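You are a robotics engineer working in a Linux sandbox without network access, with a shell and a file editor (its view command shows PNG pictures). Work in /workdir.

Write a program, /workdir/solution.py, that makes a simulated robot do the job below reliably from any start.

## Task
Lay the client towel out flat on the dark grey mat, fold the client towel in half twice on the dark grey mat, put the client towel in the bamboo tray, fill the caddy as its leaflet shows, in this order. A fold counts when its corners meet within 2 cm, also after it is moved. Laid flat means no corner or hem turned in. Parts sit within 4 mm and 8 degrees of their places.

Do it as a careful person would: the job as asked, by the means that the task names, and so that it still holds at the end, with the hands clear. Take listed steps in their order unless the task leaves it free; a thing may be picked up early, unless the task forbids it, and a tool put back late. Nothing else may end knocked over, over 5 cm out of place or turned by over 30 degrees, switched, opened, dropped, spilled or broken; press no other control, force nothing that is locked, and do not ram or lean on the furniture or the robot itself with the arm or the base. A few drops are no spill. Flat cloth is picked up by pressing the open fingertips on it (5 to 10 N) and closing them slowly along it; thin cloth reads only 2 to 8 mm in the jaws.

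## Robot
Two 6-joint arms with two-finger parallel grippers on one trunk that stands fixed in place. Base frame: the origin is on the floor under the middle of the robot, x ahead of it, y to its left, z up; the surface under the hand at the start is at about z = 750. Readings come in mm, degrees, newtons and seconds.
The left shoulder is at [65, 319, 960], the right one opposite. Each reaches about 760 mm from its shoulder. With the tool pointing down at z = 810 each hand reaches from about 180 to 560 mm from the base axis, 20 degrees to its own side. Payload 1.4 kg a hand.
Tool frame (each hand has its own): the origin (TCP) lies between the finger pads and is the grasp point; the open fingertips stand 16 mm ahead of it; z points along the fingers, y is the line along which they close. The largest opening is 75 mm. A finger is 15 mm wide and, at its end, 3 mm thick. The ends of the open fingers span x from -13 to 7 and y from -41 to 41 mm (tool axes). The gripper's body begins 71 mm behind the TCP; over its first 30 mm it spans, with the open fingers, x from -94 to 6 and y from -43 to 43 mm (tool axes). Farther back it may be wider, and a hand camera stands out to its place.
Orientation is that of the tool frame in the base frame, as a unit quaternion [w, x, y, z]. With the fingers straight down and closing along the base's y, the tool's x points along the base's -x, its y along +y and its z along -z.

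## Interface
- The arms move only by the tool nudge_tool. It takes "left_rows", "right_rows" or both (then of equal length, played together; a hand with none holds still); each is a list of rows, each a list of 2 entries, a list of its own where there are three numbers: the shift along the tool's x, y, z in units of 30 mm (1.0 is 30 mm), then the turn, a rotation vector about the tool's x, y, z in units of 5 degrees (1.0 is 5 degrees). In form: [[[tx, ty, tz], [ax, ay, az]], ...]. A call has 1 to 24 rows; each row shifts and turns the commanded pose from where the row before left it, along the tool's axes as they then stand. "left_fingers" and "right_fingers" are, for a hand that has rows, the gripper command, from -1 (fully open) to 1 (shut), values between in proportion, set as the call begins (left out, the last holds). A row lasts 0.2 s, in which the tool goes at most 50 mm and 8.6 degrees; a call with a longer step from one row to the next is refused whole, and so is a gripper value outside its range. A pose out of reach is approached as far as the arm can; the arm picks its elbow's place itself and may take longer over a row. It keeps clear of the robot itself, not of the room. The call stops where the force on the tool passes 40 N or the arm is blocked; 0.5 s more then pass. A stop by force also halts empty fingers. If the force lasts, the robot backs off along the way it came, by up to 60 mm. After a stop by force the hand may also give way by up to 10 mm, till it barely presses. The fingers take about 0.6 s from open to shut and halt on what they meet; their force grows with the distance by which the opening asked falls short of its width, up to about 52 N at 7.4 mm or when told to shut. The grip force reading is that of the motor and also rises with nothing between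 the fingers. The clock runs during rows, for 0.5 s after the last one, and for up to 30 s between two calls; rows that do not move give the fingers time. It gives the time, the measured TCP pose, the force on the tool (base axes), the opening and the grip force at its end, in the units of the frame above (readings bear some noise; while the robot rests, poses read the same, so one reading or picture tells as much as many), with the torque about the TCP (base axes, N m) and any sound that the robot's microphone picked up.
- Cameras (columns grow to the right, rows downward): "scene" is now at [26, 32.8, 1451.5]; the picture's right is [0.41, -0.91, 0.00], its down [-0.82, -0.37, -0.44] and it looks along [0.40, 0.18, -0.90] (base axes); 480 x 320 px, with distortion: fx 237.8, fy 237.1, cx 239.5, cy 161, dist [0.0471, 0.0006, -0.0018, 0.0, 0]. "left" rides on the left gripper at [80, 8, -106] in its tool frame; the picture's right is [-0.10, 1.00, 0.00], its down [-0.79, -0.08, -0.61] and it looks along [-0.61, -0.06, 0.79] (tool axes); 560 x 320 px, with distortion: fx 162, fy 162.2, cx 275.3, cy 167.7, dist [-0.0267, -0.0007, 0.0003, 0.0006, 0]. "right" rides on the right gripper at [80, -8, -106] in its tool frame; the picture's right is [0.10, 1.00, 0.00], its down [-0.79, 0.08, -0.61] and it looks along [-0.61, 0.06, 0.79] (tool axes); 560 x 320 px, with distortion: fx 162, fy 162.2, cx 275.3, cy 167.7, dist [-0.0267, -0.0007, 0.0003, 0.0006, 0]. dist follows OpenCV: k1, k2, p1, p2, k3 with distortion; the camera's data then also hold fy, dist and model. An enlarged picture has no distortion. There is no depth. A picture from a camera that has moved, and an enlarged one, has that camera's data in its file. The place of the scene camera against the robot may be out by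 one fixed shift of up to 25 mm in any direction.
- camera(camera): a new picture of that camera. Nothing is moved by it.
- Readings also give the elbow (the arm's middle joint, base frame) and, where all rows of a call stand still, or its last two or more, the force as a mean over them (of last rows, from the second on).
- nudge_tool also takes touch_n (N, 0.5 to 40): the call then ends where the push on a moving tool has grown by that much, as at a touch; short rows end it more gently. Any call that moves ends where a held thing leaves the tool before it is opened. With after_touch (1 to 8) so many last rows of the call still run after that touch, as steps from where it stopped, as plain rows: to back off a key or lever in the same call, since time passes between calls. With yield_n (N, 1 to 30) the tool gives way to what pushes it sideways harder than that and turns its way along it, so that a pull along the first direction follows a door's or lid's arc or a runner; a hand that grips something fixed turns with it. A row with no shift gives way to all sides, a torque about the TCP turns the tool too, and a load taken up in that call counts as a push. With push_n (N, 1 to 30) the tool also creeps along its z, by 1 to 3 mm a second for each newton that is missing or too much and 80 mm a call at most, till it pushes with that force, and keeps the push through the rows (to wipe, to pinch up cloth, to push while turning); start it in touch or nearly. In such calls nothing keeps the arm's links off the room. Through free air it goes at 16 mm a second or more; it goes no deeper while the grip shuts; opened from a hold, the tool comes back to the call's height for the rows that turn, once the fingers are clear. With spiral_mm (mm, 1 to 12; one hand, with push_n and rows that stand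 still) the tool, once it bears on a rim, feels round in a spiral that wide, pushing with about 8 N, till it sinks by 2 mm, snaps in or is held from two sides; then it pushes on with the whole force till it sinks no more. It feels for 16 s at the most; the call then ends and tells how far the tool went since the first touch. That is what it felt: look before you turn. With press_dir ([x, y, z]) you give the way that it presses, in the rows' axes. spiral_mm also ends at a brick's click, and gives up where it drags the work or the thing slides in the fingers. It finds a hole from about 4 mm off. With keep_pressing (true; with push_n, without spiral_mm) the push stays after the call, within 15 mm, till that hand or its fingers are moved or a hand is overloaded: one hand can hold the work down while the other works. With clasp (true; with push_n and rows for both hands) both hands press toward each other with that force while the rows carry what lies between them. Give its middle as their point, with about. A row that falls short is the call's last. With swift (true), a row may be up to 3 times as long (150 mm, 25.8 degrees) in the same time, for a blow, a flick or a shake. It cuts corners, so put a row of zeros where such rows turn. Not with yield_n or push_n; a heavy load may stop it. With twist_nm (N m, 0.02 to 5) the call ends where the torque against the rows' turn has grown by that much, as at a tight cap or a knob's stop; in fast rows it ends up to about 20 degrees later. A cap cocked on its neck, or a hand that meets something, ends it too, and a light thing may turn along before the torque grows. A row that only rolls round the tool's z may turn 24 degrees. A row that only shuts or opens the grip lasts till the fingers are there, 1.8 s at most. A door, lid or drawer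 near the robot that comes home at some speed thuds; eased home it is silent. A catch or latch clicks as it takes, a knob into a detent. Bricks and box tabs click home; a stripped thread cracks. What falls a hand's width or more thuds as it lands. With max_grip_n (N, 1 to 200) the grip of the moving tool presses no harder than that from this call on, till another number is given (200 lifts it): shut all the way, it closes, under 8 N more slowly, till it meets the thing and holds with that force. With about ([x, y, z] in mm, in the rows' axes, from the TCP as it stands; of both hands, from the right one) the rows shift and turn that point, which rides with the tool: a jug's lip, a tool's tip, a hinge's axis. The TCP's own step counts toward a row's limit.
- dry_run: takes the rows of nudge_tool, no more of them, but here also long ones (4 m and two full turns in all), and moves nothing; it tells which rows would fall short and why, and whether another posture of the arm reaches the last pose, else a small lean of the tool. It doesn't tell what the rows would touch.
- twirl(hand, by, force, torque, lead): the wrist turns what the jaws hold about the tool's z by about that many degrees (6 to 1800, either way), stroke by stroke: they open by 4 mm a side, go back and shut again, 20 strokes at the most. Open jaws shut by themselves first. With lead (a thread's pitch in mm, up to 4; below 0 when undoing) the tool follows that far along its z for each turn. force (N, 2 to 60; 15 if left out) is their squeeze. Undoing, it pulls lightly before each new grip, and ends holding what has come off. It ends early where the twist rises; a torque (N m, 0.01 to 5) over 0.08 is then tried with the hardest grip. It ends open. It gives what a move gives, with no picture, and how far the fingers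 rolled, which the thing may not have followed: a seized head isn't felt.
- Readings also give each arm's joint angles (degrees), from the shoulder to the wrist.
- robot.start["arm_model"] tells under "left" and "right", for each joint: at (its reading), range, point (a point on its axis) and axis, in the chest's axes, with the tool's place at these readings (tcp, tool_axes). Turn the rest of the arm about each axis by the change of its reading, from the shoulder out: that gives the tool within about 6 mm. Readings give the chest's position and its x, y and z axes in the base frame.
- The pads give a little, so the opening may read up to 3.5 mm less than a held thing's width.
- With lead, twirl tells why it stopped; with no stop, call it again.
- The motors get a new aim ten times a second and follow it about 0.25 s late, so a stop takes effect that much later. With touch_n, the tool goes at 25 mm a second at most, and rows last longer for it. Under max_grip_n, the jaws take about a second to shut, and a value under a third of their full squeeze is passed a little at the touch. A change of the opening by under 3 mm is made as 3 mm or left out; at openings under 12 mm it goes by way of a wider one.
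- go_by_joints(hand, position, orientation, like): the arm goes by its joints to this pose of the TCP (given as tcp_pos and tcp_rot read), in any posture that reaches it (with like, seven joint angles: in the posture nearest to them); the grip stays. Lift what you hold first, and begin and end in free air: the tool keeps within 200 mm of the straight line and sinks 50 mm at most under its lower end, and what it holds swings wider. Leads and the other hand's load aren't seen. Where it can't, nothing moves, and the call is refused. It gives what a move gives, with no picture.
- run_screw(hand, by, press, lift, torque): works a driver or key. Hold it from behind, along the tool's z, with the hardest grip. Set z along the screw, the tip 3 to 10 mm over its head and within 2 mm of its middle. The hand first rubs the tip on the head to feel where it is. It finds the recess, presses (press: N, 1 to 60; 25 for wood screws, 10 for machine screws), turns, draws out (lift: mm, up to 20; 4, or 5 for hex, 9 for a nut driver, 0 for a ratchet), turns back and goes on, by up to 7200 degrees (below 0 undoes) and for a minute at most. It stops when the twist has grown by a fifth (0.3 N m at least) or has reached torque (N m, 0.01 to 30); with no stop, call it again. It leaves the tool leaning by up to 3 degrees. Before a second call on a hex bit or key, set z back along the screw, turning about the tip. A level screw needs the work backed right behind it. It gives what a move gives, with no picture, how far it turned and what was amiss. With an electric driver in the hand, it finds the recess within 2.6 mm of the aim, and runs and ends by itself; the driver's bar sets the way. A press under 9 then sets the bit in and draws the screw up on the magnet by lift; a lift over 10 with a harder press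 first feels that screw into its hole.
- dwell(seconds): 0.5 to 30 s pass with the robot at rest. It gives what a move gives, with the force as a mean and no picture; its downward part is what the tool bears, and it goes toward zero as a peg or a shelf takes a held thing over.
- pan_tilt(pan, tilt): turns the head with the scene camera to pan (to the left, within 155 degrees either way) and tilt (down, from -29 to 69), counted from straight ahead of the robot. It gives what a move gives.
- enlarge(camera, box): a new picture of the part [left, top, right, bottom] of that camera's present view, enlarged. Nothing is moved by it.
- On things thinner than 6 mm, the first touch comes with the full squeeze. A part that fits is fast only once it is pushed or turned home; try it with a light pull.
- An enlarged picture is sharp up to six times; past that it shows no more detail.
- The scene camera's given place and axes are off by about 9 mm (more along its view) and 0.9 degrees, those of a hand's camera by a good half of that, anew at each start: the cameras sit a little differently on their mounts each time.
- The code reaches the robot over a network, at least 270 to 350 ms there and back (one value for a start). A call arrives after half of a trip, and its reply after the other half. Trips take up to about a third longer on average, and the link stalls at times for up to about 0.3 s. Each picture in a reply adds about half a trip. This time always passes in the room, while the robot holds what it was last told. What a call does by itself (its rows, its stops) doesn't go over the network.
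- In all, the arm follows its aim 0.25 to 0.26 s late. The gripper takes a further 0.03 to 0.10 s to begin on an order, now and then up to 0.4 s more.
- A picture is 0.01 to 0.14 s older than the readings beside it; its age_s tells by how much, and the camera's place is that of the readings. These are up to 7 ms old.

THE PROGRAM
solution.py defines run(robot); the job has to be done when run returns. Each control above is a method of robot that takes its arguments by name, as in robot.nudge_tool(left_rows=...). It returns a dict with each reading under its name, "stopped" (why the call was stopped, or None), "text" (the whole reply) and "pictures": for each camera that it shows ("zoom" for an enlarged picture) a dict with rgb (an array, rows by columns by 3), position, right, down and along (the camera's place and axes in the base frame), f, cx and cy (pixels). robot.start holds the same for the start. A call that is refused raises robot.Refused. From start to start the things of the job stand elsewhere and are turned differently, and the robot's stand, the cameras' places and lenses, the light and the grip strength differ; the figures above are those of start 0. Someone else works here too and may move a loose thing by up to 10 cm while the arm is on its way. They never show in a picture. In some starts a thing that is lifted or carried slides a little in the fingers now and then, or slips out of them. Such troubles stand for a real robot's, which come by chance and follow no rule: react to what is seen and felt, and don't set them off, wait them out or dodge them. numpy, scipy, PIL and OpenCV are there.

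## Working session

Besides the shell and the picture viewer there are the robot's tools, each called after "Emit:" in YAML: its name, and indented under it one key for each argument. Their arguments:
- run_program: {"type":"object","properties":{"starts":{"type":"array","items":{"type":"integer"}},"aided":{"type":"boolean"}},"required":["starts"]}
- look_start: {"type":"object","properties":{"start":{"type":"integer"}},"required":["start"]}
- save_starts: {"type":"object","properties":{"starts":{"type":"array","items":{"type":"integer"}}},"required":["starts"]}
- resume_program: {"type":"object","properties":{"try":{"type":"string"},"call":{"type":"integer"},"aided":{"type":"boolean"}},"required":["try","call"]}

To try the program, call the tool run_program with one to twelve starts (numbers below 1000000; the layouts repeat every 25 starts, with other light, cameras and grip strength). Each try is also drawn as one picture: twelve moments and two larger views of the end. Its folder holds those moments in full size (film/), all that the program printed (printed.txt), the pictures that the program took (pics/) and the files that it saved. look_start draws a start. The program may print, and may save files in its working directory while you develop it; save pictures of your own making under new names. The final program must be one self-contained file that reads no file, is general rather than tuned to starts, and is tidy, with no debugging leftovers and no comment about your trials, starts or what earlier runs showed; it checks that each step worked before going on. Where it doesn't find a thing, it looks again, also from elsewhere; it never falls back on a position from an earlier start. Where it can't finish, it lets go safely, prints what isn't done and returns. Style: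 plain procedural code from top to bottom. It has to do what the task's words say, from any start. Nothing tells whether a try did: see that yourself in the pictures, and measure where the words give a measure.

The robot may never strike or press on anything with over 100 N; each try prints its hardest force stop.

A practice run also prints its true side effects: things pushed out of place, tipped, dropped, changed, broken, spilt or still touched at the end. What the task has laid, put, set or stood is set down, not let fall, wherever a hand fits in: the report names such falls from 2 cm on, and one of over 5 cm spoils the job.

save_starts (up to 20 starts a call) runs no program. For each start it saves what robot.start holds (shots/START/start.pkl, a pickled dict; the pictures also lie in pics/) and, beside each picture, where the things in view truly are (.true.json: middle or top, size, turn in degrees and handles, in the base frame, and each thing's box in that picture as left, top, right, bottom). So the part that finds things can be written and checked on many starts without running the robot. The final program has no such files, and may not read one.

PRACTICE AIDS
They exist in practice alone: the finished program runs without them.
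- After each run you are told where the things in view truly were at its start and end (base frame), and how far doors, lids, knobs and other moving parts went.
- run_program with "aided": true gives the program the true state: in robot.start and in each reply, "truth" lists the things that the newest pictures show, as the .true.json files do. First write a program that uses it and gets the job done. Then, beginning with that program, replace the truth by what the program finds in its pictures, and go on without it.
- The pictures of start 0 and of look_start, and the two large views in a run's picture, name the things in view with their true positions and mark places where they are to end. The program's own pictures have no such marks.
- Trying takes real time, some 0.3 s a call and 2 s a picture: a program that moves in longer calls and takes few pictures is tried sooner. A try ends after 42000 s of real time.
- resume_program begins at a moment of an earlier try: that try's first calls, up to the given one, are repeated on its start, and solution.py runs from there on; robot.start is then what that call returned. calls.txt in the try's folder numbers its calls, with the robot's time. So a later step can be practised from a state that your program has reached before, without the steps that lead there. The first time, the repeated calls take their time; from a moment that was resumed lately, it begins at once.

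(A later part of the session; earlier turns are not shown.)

View /workdir/my/a.png

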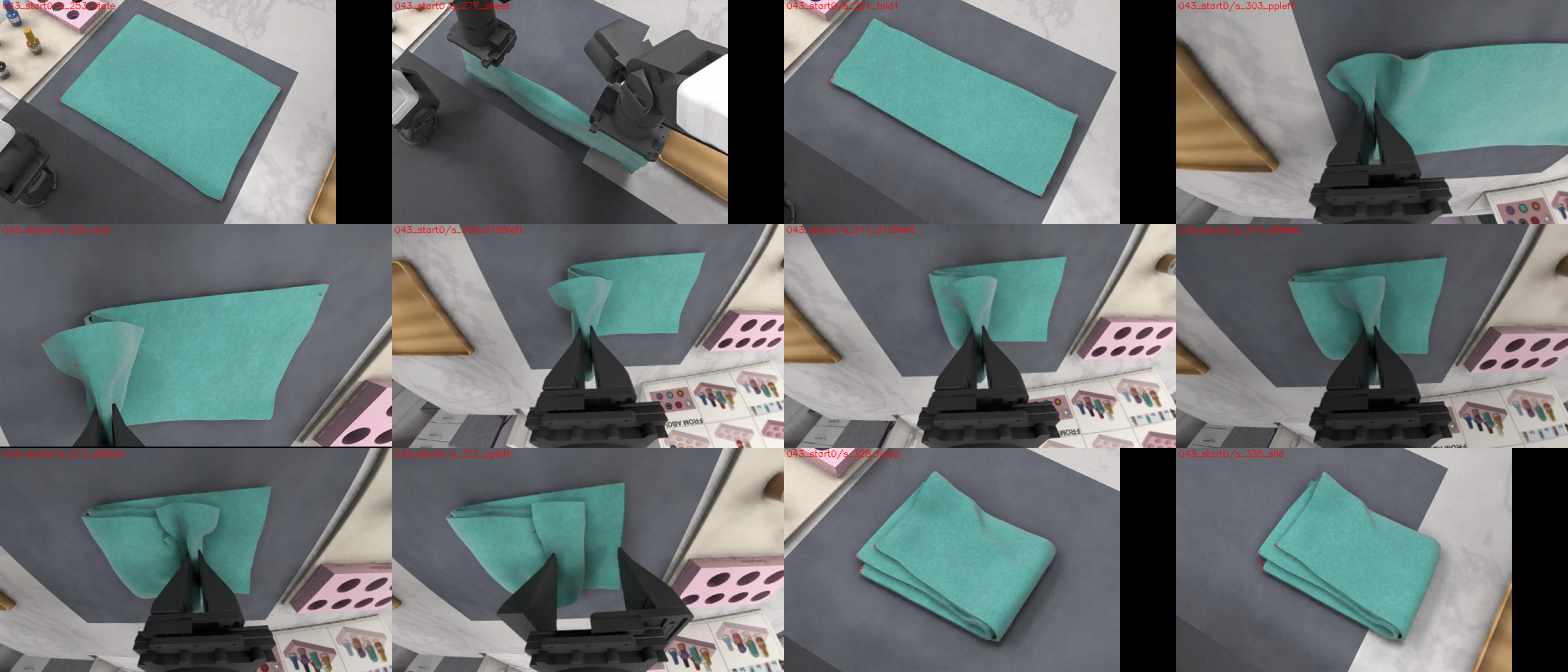

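```bash
cd /workdir && wc -l src/*.py dev/*.py && cat src/p5_towel.py
```

```text
   199 src/p1_core.py
   346 src/p2_vision.py
   274 src/p3_motion.py
    40 src/p4_grip.py
   411 src/p5_towel.py
   222 src/p6_sight.py
   296 src/p7_parts.py
    23 src/p9_main.py
    41 dev/c1.py
     7 dev/c1b.py
    13 dev/c2.py
    21 dev/c3.py
    79 dev/cad0.py
    28 dev/cal1.py
    34 dev/cal2.py
    22 dev/cal3.py
    22 dev/cal4.py
     8 dev/cal5.py
    30 dev/cal6.py
    25 dev/cal7.py
    26 dev/d1.py
    29 dev/e1.py
    10 dev/e10.py
    16 dev/e11.py
    14 dev/e12.py
    16 dev/e2.py
    20 dev/e3.py
    26 dev/e4.py
    28 dev/e5.py
    21 dev/e6.py
     6 dev/e7.py
    24 dev/e8.py
    16 dev/e9.py
    16 dev/ed.py
   119 dev/f1.py
    35 dev/g1.py
    13 dev/grid.py
    74 dev/hooks.py
     9 dev/lay.py
   106 dev/lib0.py
    12 dev/mont.py
     7 dev/montage.py
    62 dev/off.py
    21 dev/plan_all.py
    10 dev/r.py
    15 dev/r1.py
     6 dev/sv.py
    10 dev/t1.py
     7 dev/t10.py
     4 dev/t11.py
    22 dev/t2.py
    15 dev/t3.py
    25 dev/t4.py
     8 dev/t5.py
     6 dev/t6.py
    12 dev/t7.py
    15 dev/t8.py
    20 dev/t9.py
    65 dev/x1.py
    60 dev/x2.py
    37 dev/x3.py
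    70 dev/x4.py
     7 dev/x5.py
     7 dev/x6.py
    16 dev/x7.py
     7 dev/x8.py
    42 dev/x9.py
  3353 total

# ---------------------------------------------------------------- the towel

TOWEL_SIZE = np.array([288.0, 392.0])
INSET = 20.0  # how far inside a corner the cloth is pinched


def towel_outline(view, z):
    """The towel's outline at a height, anticlockwise, with a point every mm."""
    origin = np.array([120, -520])
    ground = at_height(np.stack(np.meshgrid(np.arange(600), np.arange(1200), indexing="ij"), -1) + origin, z)
    mask = has_colour(sample(view["image"], project(view, ground)), "towel").astype(np.uint8)
    mask = biggest_patch(cv2.morphologyEx(mask, cv2.MORPH_OPEN, np.ones((3, 3), np.uint8)))
    if mask.sum() < 5000:
        raise Failed("the towel is not in sight")
    rough = max(cv2.findContours(mask.astype(np.uint8), cv2.RETR_EXTERNAL, cv2.CHAIN_APPROX_NONE)[0], key=len)
    rough = gaussian_filter1d(rough[:, 0, ::-1] + origin + 0.0, 1.5, axis=0, mode="wrap")
    rough = rough if cv2.contourArea(rough.astype(np.float32), True) > 0 else rough[::-1]
    way = np.r_[0, np.cumsum(length(np.diff(rough, axis=0)))]
    return np.stack([np.interp(np.arange(way[-1]), way, values) for values in rough.T], 1)


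def find_tips(outline):
    """The outline's pointed places, each with its angle and the heading from there into the cloth."""
    before, after = (heading((np.roll(outline, shift_by, 0) - outline).T) for shift_by in (35, -35))
    angles = (before - after) % 360
    return [{"at": outline[k], "angle": angles[k], "inward": after[k] + angles[k] / 2}
            for k in np.flatnonzero((angles < 135) & (angles == minimum_filter1d(angles, 61, mode="wrap")))]


def see_towel(tag="", z=TABLE_Z + 4, camera="scene"):
    view = look(camera)
    view = zoom(view, at_height(towel_outline(view, z)[::10, None] + 30 * SQUARE, z))
    outline = towel_outline(view, z)
    towel = {"view": view, "outline": outline, "tips": find_tips(outline),
             "share": cv2.contourArea(outline.astype(np.float32)) / TOWEL_SIZE.prod()}
    tw(tag); note("SEEN", towel["share"], [(t["at"].round().astype(int).tolist(), int(t["angle"])) for t in towel["tips"]]); save(tag, view, true_corners() if DEV["truth"] else None)  # dev
    return towel


def hem_share(view, a, b):
    """Along how much of the way from a to b a hem shows, on the table or on top of other cloth."""
    across = direction(heading(b - a) + 90)
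    strip = np.linspace(a, b, int(length(b - a) / 2))[:, None] + np.arange(-32, 33)[:, None] * across
    colours = np.nan_to_num(sample(view["image"], project(view, at_height(strip, TABLE_Z + 6))))
    shade = np.log(colours[..., 1] + 0.05) + has_colour(colours, "towel")
    edge = np.minimum(abs(np.gradient(gaussian_filter1d(shade, 1.5, axis=0), axis=1)) / 0.025, 1)
    total = np.where(abs(np.arange(-32, 33)) < 10, 0.0, -99)
    for row in edge:
        total = row + np.maximum(total, maximum_filter1d(total, 3) - 0.2)
    return total[23:42].max() / len(edge)


def free_hems(towel):
    """The long hems that show, the fullest and cleanest first: a score, the right and left tips, and whether it is a far hem."""
    found = []
    for a, b in combinations(sorted(towel["tips"], key=lambda tip: length(tip["at"] - [60, -300])), 2):
        share = length(a["at"] - b["at"]) / TOWEL_SIZE[1]
        if 0.84 < share < 1.05:
            oddness = sum(min(max(abs(tip["angle"] - 97) - 7, 0), abs(tip["angle"] - 55)) for tip in (a, b))
            far = (towel["outline"].mean(0) - a["at"]) @ direction(heading(b["at"] - a["at"]) + 90) > 0
            found.append((hem_share(towel["view"], a["at"], b["at"]) - 3 * max(1 - share, 0) - oddness / 200, a, b, far))
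    return sorted(found, key=lambda hem: -hem[0])


def corners_of(outline):
    """The four corners of a towel that lies about square to the robot: near right, far right, far left, near left."""
    angle = (cv2.minAreaRect(outline.astype(np.float32))[2] + 45) % 90 - 45
    return outline[np.argmax(outline @ direction(angle + np.array([-135, -45, 45, 135])), 0)]


def lies_flat(towel):
    """Whether the towel lies across the mat in its full size, with four square corners and straight hems."""
    corners = corners_of(towel["outline"])
    sides = length(np.roll(corners, -1, 0) - corners)
    square = [any(length(tip["at"] - corner) < 10 and 72 < tip["angle"] < 108 for tip in towel["tips"]) for corner in corners]
    dent = max(abs(cv2.pointPolygonTest(corners.astype(np.float32), point, True)) for point in towel["outline"][::3])
    note("FLAT?", corners.ravel(), sides, square, dent, beyond_edge("mat", MAT_SIZE, corners).max())  # dev
    return all(square) and all(sides > np.tile(TOWEL_SIZE, 2) - 18) and dent < 15 and beyond_edge("mat", MAT_SIZE, corners).max() < 8


def cloth_pose(hand, xy, yaw, freedom=90):
    """A free pose in reach with the open fingertips on the table at xy, as upright and as near to a wished yaw as can be.

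    Gives how far it is from the wish, and the pose."""
    tip, points, out = at_height(xy, TABLE_Z), gripper_points(70), outward(hand, xy)
    solids = obstacles() + [(flat_pose(S["mat"] + [0, 430, 0], TABLE_Z), [400, 200, 96])]  # wherever a part may stand
    yaw = out + wrap(yaw - out)
    error = expected_error(hand, eased(hand, leaning_pose(tip, out, ahead=16)))[0]
    options = [(abs(extra) + 1.5 * abs(pitch) + 0.1 * abs(yaw + extra - out), yaw + extra, pitch)
               for extra in range(-freedom, freedom + 1, 10) for pitch in range(-20, 46, 5) if abs(yaw + extra - out) < 140]
    for cost, angle, pitch in sorted(options):
        T = leaning_pose(tip, angle, pitch * direction(angle), 16)
        if (T[0, 3] - error[0] > 172 + 57 * abs(direction(angle)[1]) and clearance(apply(T, points), solids) > 6
                and all(solve_arm(hand, offset(shifted(T, z * UP), -error))[1] > 6 for z in (-10, 60))):
            return cost, T
    return np.inf, None


def plan_pinch(hand, start, yaw, end=None, rotation=0, freedom=90):
    """The poses in which a hand pinches the cloth at start, square to yaw, and lets it go at end after turning by about rotation."""
    plans = []
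    for wish in (yaw, yaw + 180):
        cost, first = cloth_pose(hand, start, wish, freedom)
        if first is not None:
            more, last = (0, None) if end is None else cloth_pose(hand, end, yaw_and_lean(hand, first)[0] + rotation, 2 * freedom)
            plans.append((cost + 0.7 * more, first, last))
    cost, first, last = min(plans, key=lambda plan: plan[0], default=(np.inf, None, None))
    if cost == np.inf:
        raise Failed("the %s hand has no room at the towel" % hand)
    return first, last


def pinch(hand, T, width=70, thickness=5):
    """Press the open fingertips on the cloth and close them along it."""
    travel(hand, shifted(T, 90 * UP), width=75)
    locate_hand(look(hand))
    move({hand: shifted(T, (17 + thickness) * UP)}, width=width, soft=True)
    settle([hand], 2)
    move({hand: shifted(T, -12 * UP)}, step=4, touch_n=6)
    a = difference(T, hand_pose(hand))[:3]  # dev
    down = (-T[2, :3]).tolist()
    shift([hand], 0, hold=3, push_n=DEV.get("push", 7), press_dir=down, keep_pressing=True)
    b = difference(T, hand_pose(hand))[:3]  # dev
    shift([hand], 0, hold=7, width=0, push_n=DEV.get("push", 7), press_dir=down, max_grip_n=200)
    note("pinch", hand, T[:3, 3], yaw_and_lean(hand, T), a, b, "shut", difference(T, hand_pose(hand))[:3], "w", opening(hand))  # dev
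    check_hold([hand])


def holds_cloth(hand):
    return 0.8 < opening(hand) < 25


def check_hold(hands):
    for hand in hands:
        if not holds_cloth(hand):
            raise Failed("the %s hand has no hold on the towel" % hand)


def inside(tip):
    return tip["at"] + INSET * direction(tip["inward"])


def take_both(points, yaws, ends, width=70, freedom=90):
    """Pinch the towel with the right and the left hand. Gives the poses in which to let it go at the ends."""
    rotation = wrap(heading(ends[1] - ends[0]) - heading(points[1] - points[0]))
    plans = {hand: plan_pinch(hand, *place, rotation, freedom) for hand, *place in zip(("right", "left"), points, yaws, ends)}
    for hand in plans:
        note("plan", hand, rotation, yaw_and_lean(hand, plans[hand][0]), yaw_and_lean(hand, plans[hand][1]))  # dev
        pinch(hand, plans[hand][0], width)
    return {hand: plans[hand][1] for hand in plans}


def fingertips(hand):
    return apply(hand_pose(hand), [0, 0, 16])


def aloft(hand, xy, height, yaw, lean=(0, 0)):
    """A pose in reach with the fingertips at a height over the table."""
    return eased(hand, leaning_pose(at_height(xy, TABLE_Z + height), outward(hand, xy) + wrap(yaw - outward(hand, xy)), lean, 16))


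def let_go(hands, width):
    shift(hands, 0, hold=2, width=width)
    shift(hands, 50 * UP, step=15)


def smooth_down(lasts, width, pull):
    """Set the pinched cloth down, stroke the fingertips apart on it, and draw it taut by pull along x."""
    move({hand: shifted(T, UP) for hand, T in lasts.items()}, step=5, hold=1)
    note("down", *[difference(T, hand_pose(hand))[:3] for hand, T in lasts.items()])  # dev
    shift(list(lasts), 0, hold=2, width=width)
    move({hand: [shifted(T, [pull, abs(pull) / 7 * SIDE[hand], z]) for z in (1, 1, 50)] for hand, T in lasts.items()}, step=10)


def lay_out(lasts, depth, run_in):
    """Lift the towel till it hangs by depth from the hands, and draw it down on to the table.

    The hands come to their last poses from the far end of the vector run_in."""
    hands = list(lasts)
    first, last = ({hand: yaw_and_lean(hand, poses[hand]) for hand in hands} for poses in (S["goal"], lasts))
    starts, ends = (np.array([apply(poses[hand], [0, 0, 16])[:2] for hand in hands]) for poses in (S["goal"], lasts))
    was, along = starts[-1] - starts[0], ends[-1] - ends[0]
    before = np.r_[starts.mean(0), length(was), heading(along) + wrap(heading(was) - heading(along))]
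    after = np.r_[ends.mean(0) + run_in, length(along), heading(along)]
    paths = {hand: [raised(hand, S["goal"][hand], TABLE_Z + 80)] for hand in hands}
    for share, height in ((0, 0.75 * depth), (0, depth + 30), (1 / 3, depth + 40), (2 / 3, depth + 40), (1, depth + 25)):
        x, y, span, angle = before + share * (after - before)
        for hand, sign in zip(hands, (-1, 1)):
            yaw, *lean = first[hand] + share * (last[hand] - first[hand])
            paths[hand].append(aloft(hand, [x, y] + sign * span / 2 * direction(angle), height, yaw, np.multiply(lean, span < 250)))
    move(paths, step=22, hold=5)
    v = look("scene"); tw("sheet"); save("sheet", zoom(v, [at_height(e + run_in + 70 * q, z) for e in ends for q in SQUARE for z in (750, 800 + depth)])); note("F", S["reply"]["left_ft_force"], S["reply"]["right_ft_force"], opening("left"), opening("right"), *[difference(S["goal"][h], hand_pose(h))[:3] for h in hands])  # dev
    check_hold(hands)
    way = (length(run_in) - 10, depth + 5), (depth - 30, depth - 25), (60, 50), (20, 20), (0, 12)
    move({hand: [aloft(hand, end + ahead * unit(run_in), height, last[hand][0], last[hand][1:] * (ahead < 100 or span < 250))
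                 for ahead, height in way] for hand, end in zip(hands, ends)}, step=18, soft=True)
    settle(hands, 3, 2)


def work_edge():
    """The right end of the room that it takes to spread the towel."""
    return min(-50, S["mat"][1] - 290)


def across_mat(x, inset, span):
    """Where the right and the left hand hold the towel when it lies across the mat, clear of the caddy."""
    y = S["mat"][1] - MAT_SIZE[1] / 2
    y = np.clip(box_around("caddy", 0)[:, 1].min() - TOWEL_SIZE[1] - 15, y + 5, y + 20)
    return np.array([[0, 0], [0, span]]) + [S["mat"][0] + x, y + inset]


def spread_by_diagonal(towel, attempt):
    """Hang the towel from one corner, take the lowest corner too and lay it down as a triangle, where a whole hem lies free."""
    middle, y, way = towel["outline"].mean(0), work_edge(), direction(60)
    tips = [tip for tip in towel["tips"] if cloth_pose("left", inside(tip), tip["inward"], 180)[1] is not None]
    if not tips:
        raise Failed("no corner of the towel is in reach")
    tips.sort(key=lambda tip: tip["angle"] - length(tip["at"] - middle) - tip["at"] @ [.5, .15])
    tip = tips[attempt // 2 % len(tips)]
    first, left = plan_pinch("left", inside(tip), tip["inward"], (S["stand"] + 270, y + 455), -85 - tip["inward"])
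    pinch("left", first)
    yaw, foot = yaw_and_lean("left", first)[0], np.array([305, y + 30])
    over = np.clip(middle + [60, 0], [330, 0], [480, S["mat"][1]])
    trailing = np.clip(yaw_and_lean("left", left)[0] - 30, -110, 65)
    move({"left": [raised("left", S["goal"]["left"], TABLE_Z + 80), aloft("left", over, 300, yaw), aloft("left", over, 510, yaw)]}, step=25)
    check_hold(["left"])
    move({"left": aloft("left", foot, 510, trailing)}, step=15, hold=5)
    move({"left": [aloft("left", foot + far * way, height, trailing) for far, height in ((0, 460), (220, 300), (390, 220))]}, step=20, hold=2)
    check_hold(["left"])
    tip = min(see_towel("tail")["tips"], key=lambda tip: tip["at"] @ way)
    first, right = plan_pinch("right", inside(tip), tip["inward"], (S["stand"] + 300, y + 10), 95 - tip["inward"])
    pinch("right", first)
    lay_out({"right": right, "left": left}, 225, (250, 0))
    smooth_down({"right": right, "left": left}, 70, 0)


def spread_by_hem(right, left, away):
    """Take the towel by the two ends of a long hem and lay it out across the mat, away from the robot or towards it."""
    span = min(length(inside(left) - inside(right)) + 15, TOWEL_SIZE[1] - 1.6 * INSET)
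    lasts = take_both([inside(right), inside(left)], [right["inward"], left["inward"]], across_mat(140 if away else -135, 0.7 * INSET, span))
    lay_out(lasts, 285, (-305 if away else 315, 0))
    smooth_down(lasts, 70, 0)


def spread_neatly(right, left):
    """Pinch up a ridge along the near hem, which leaves its corners as they are, and lay the towel out once more."""
    yaw = heading(left["at"] - right["at"])
    points = np.array([right["at"] + 24 * direction(yaw), left["at"] - 24 * direction(yaw)]) + 30 * direction(yaw - 90)
    lasts = take_both(points, [yaw, yaw], across_mat(-100, 24, max(length(points[1] - points[0]), 338)), 46, 20)
    lay_out(lasts, 245, (286, 0))
    smooth_down(lasts, 50, -32)


def put_towel_down(trouble):
    """After a mishap: lay down on the mat what the hands still hold of the towel."""
    hands = [hand for hand in SIDE if holds_cloth(hand) and fingertips(hand)[2] > TABLE_Z + 40]
    if hands:
        height = min(fingertips(hand)[2] for hand in hands) - TABLE_Z
        rows = {"right": work_edge() + 130, "left": work_edge() + 330}
        move({hand: [aloft(hand, (x, rows[hand]), z, 20) for x, z in ((400, min(height, 350)), (280, 25))] for hand in hands}, step=16)
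    back_off(trouble)


def spread_towel():
    """Lay the towel out flat on the mat. Gives the middles of its short hems."""
    hem_tries, mishaps, away = 0, 0, False
    for _ in range(16):
        park()
        towel = see_towel("state")
        if lies_flat(towel):
            corners = corners_of(towel["outline"])
            smooth, held = (corners[[0, 3]], corners[[1, 2]])[::1 if away else -1]
            return smooth + 145 * unit(held - smooth)
        hems = free_hems(towel) if towel["share"] > (0.7 if hem_tries else 0.35) and hem_tries < 4 else []
        note("hems", [(round(s, 2), a["at"].round(), b["at"].round()) for s, a, b, _ in hems[:3]])  # dev
        hem_tries = hem_tries + 1 if hems and hems[0][0] > 0.3 else 0
        try:
            if not hem_tries:
                away = False
                spread_by_diagonal(towel, mishaps)
                continue
            _, right, left, away = max(hems, key=lambda hem: hem[0] + 0.3 * (hem[3] != away))
            if away or towel["share"] < 0.8 or min(right["at"][0], left["at"][0]) < S["stand"] + 202:
                spread_by_hem(right, left, away)
            else:
                spread_neatly(right, left)
        except Failed as trouble:
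            hem_tries, mishaps = 2 * hem_tries, mishaps + 1
            put_towel_down(trouble)
    raise Failed("the towel does not lie flat")


def fold_lengthwise(middles):
    """Lift the towel by the middles of its short hems, so that its halves hang together, and lay it down open side first."""
    along = unit(middles[1] - middles[0])
    points = middles + 22 * np.array([along, -along])
    lasts = take_both(points, [heading(along)] * 2, across_mat(50, 22, length(points[1] - points[0])), 60, 0)
    lay_out(lasts, 130, (-210, DEV.get("side", 0)))
    let_go(list(lasts), 50)


def end_of(towel, sign, aside):
    """A point on the right (sign -1) or left (1) end of the folded towel, some way in from its open side; and its yaw."""
    outline = towel["outline"]
    corner = outline[np.argmax(outline @ [-1, sign])]
    edge = outline[(abs(outline[:, 0] - corner[0]) < 25) & (abs(sign * (corner[1] - outline[:, 1]) - 70) < 50)]
    slope, base = np.polyfit(edge[:, 1], edge[:, 0], 1)
    yaw = -np.degrees(np.arctan(slope))
    axes = direction(yaw + np.array([0, 90]))
    local, depth = outline @ axes, base * axes[0, 0] + aside
    return axes @ [depth, sign * (sign * local[abs(local[:, 0] - depth + 15) < 25, 1]).max()], yaw


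def fold_crosswise(strip):
    """Pinch the strip's right end and turn it over on to the left end like a page."""
    aside, over = DEV.get("aside", 52), DEV.get("over", -3)
    start, yaw = end_of(strip, -1, aside)
    way = direction(yaw + 90)
    pinch("left", aloft("left", start + (35 + DEV.get("ftail", 5)) * way, 0, yaw))
    gaps("f2pinched")  # dev
    move({"left": [aloft("left", start + far * way, height, yaw) for far, height in ((45, 40), (85, 100), (150, 122))]}, step=14)
    check_hold(["left"])
    end, yaw = end_of(see_towel("mid", TABLE_Z + 7, "left"), 1, aside)
    note("ENDS", start, end, yaw, "w", opening("left")); over -= DEV.get("ftail", 5) - 5  # dev
    way = direction(yaw + 90)
    move({"left": [aloft("left", end + (over - short) * way, height, yaw) for short, height in ((195, 122), (135, 95), (95, 58), (80, 30))]}, step=14, soft=True)
    settle(["left"], 2)
    check_hold(["left"])
    gaps("f2laid")  # dev
    shift(["left"], at_height(32 * way, 0), step=11, width=75, hold=2)
    shift(["left"], at_height(45 * way, 4), step=8)


def slide_stack(stack, xy):
    """Slide the folded towel to a place under the left fingertips, and set it square."""
    middle, _, yaw = frame_around(stack["outline"])
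    travel("left", aloft("left", middle, 50, yaw), width=75)
    settle(["left"], 2)
    move({"left": aloft("left", middle, 14, yaw)}, step=6, hold=1)
    move({"left": aloft("left", xy, 14, 0)}, step=12, hold=1)
    shift(["left"], 50 * UP, step=15)


def slide_tray(place):
    """Take the tray by one of its long rims, and slide and turn it to a place. It turns most where it is farthest right."""
    def grip(at, z, inward=0):
        return leaning_pose(apply(flat_pose(at, z), [0, 3 + inward - TRAY_SIZE[1] / 2, 0]), at[2], ahead=16)

    S["regions"].pop("tray", None)
    for _ in range(5):
        travel("right", grip(S["tray"], TABLE_Z + 160, 70), width=75)
        find_again(look("right"), "tray")
        if length((S["tray"] - place) * [1, 1, 2]) < 15:
            return
        move({"right": [grip(S["tray"], TABLE_Z + z) for z in (60, 30)]}, width=32, soft=True)
        settle(["right"], 2)
        move({"right": grip(S["tray"], TABLE_Z - 12)}, step=4, touch_n=6)
        z = fingertips("right")[2] + 3
        move({"right": grip(S["tray"], z)}, width=0, hold=4, max_grip_n=200)
        note("tray", S["tray"], place, z, opening("right"))  # dev
        if 1 < opening("right") < 15:
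            way = place - S["tray"]
            move({"right": [grip(S["tray"] + way * [k, k, k + np.sign(way[1]) * k * (1 - k)], z) for k in np.linspace(0.1, 1, 10)]}, step=14, hold=1)
            S["tray"] = np.array(place)
        let_go(["right"], 30)
    raise Failed("the tray could not be slid")


def make_room():
    """Slide the tray off the mat for the time that the towel is spread, and turn it to take the folded towel lengthwise."""
    S["tray_home"] = S["tray"]
    slide_tray(np.array([S["mat"][0], work_edge() - 50 - TRAY_SIZE[0] / 2, 90]))


def frame_around(outline):
    """The middle, the size (across, along) and the yaw of the towel, where it lies about square to the robot."""
    yaw = (cv2.minAreaRect(outline.astype(np.float32))[2] + 45) % 90 - 45
    axes = direction(yaw + np.array([0, 90]))
    local = outline @ axes
    return axes @ (local.min(0) + local.max(0)) / 2, np.ptp(local, axis=0), yaw


def load_tray(stack):
    """Pinch all the layers together next to their corners, draw the folded towel over the tray's rim and set it down there."""
    start, yaw = end_of(stack, -1, DEV.get("caside", 68))
    tail = DEV.get("tail", 48)
    pinch("right", plan_pinch("right", start + tail * direction(yaw + 90), yaw, freedom=0)[0], 75, 20)
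    hv("c1", "right"); gaps("cpinched")  # dev
    start, end = fingertips("right")[:2], S["tray"][:2] - [0, 100 - tail]
    if DEV.get("hang"):
        path = ((start, 60), (start + [0, 60], 160), (end + [0, 150], 160), (end + [0, 140], 135), (end + [0, 70], 90), (end + [0, 20], 45), (end, 20))
    else:
        path = ((start - [0, 30], 55), (end + [0, 25], 55), (end, 20))
    move({"right": [aloft("right", xy, height, 0) for xy, height in path]}, step=12, soft=True)
    settle(["right"], 2)
    hv("c2", "right"); gaps("carried"); note("w", opening("right"))  # dev
    check_hold(["right"])
    let_go(["right"], 75)


def shake_out(towel):
    """Lift a badly folded or stray towel by its top layer, so that it falls open, and lay it on the mat."""
    middle = towel["outline"].mean(0)
    hand = "right" if middle[1] < 60 else "left"
    spot = (middle + corners_of(towel["outline"])[0]) / 2
    pinch(hand, aloft(hand, spot, 0, outward(hand, spot)), 40, 25)
    y = work_edge() + 170 + 70 * SIDE[hand]
    path = ((spot, 120), (spot, 420), ((420, y), 420), ((400, y + 50), 300), ((280, y), 20))
    move({hand: [aloft(hand, xy, height, outward(hand, xy)) for xy, height in path]}, step=20)
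    let_go([hand], 50)
```

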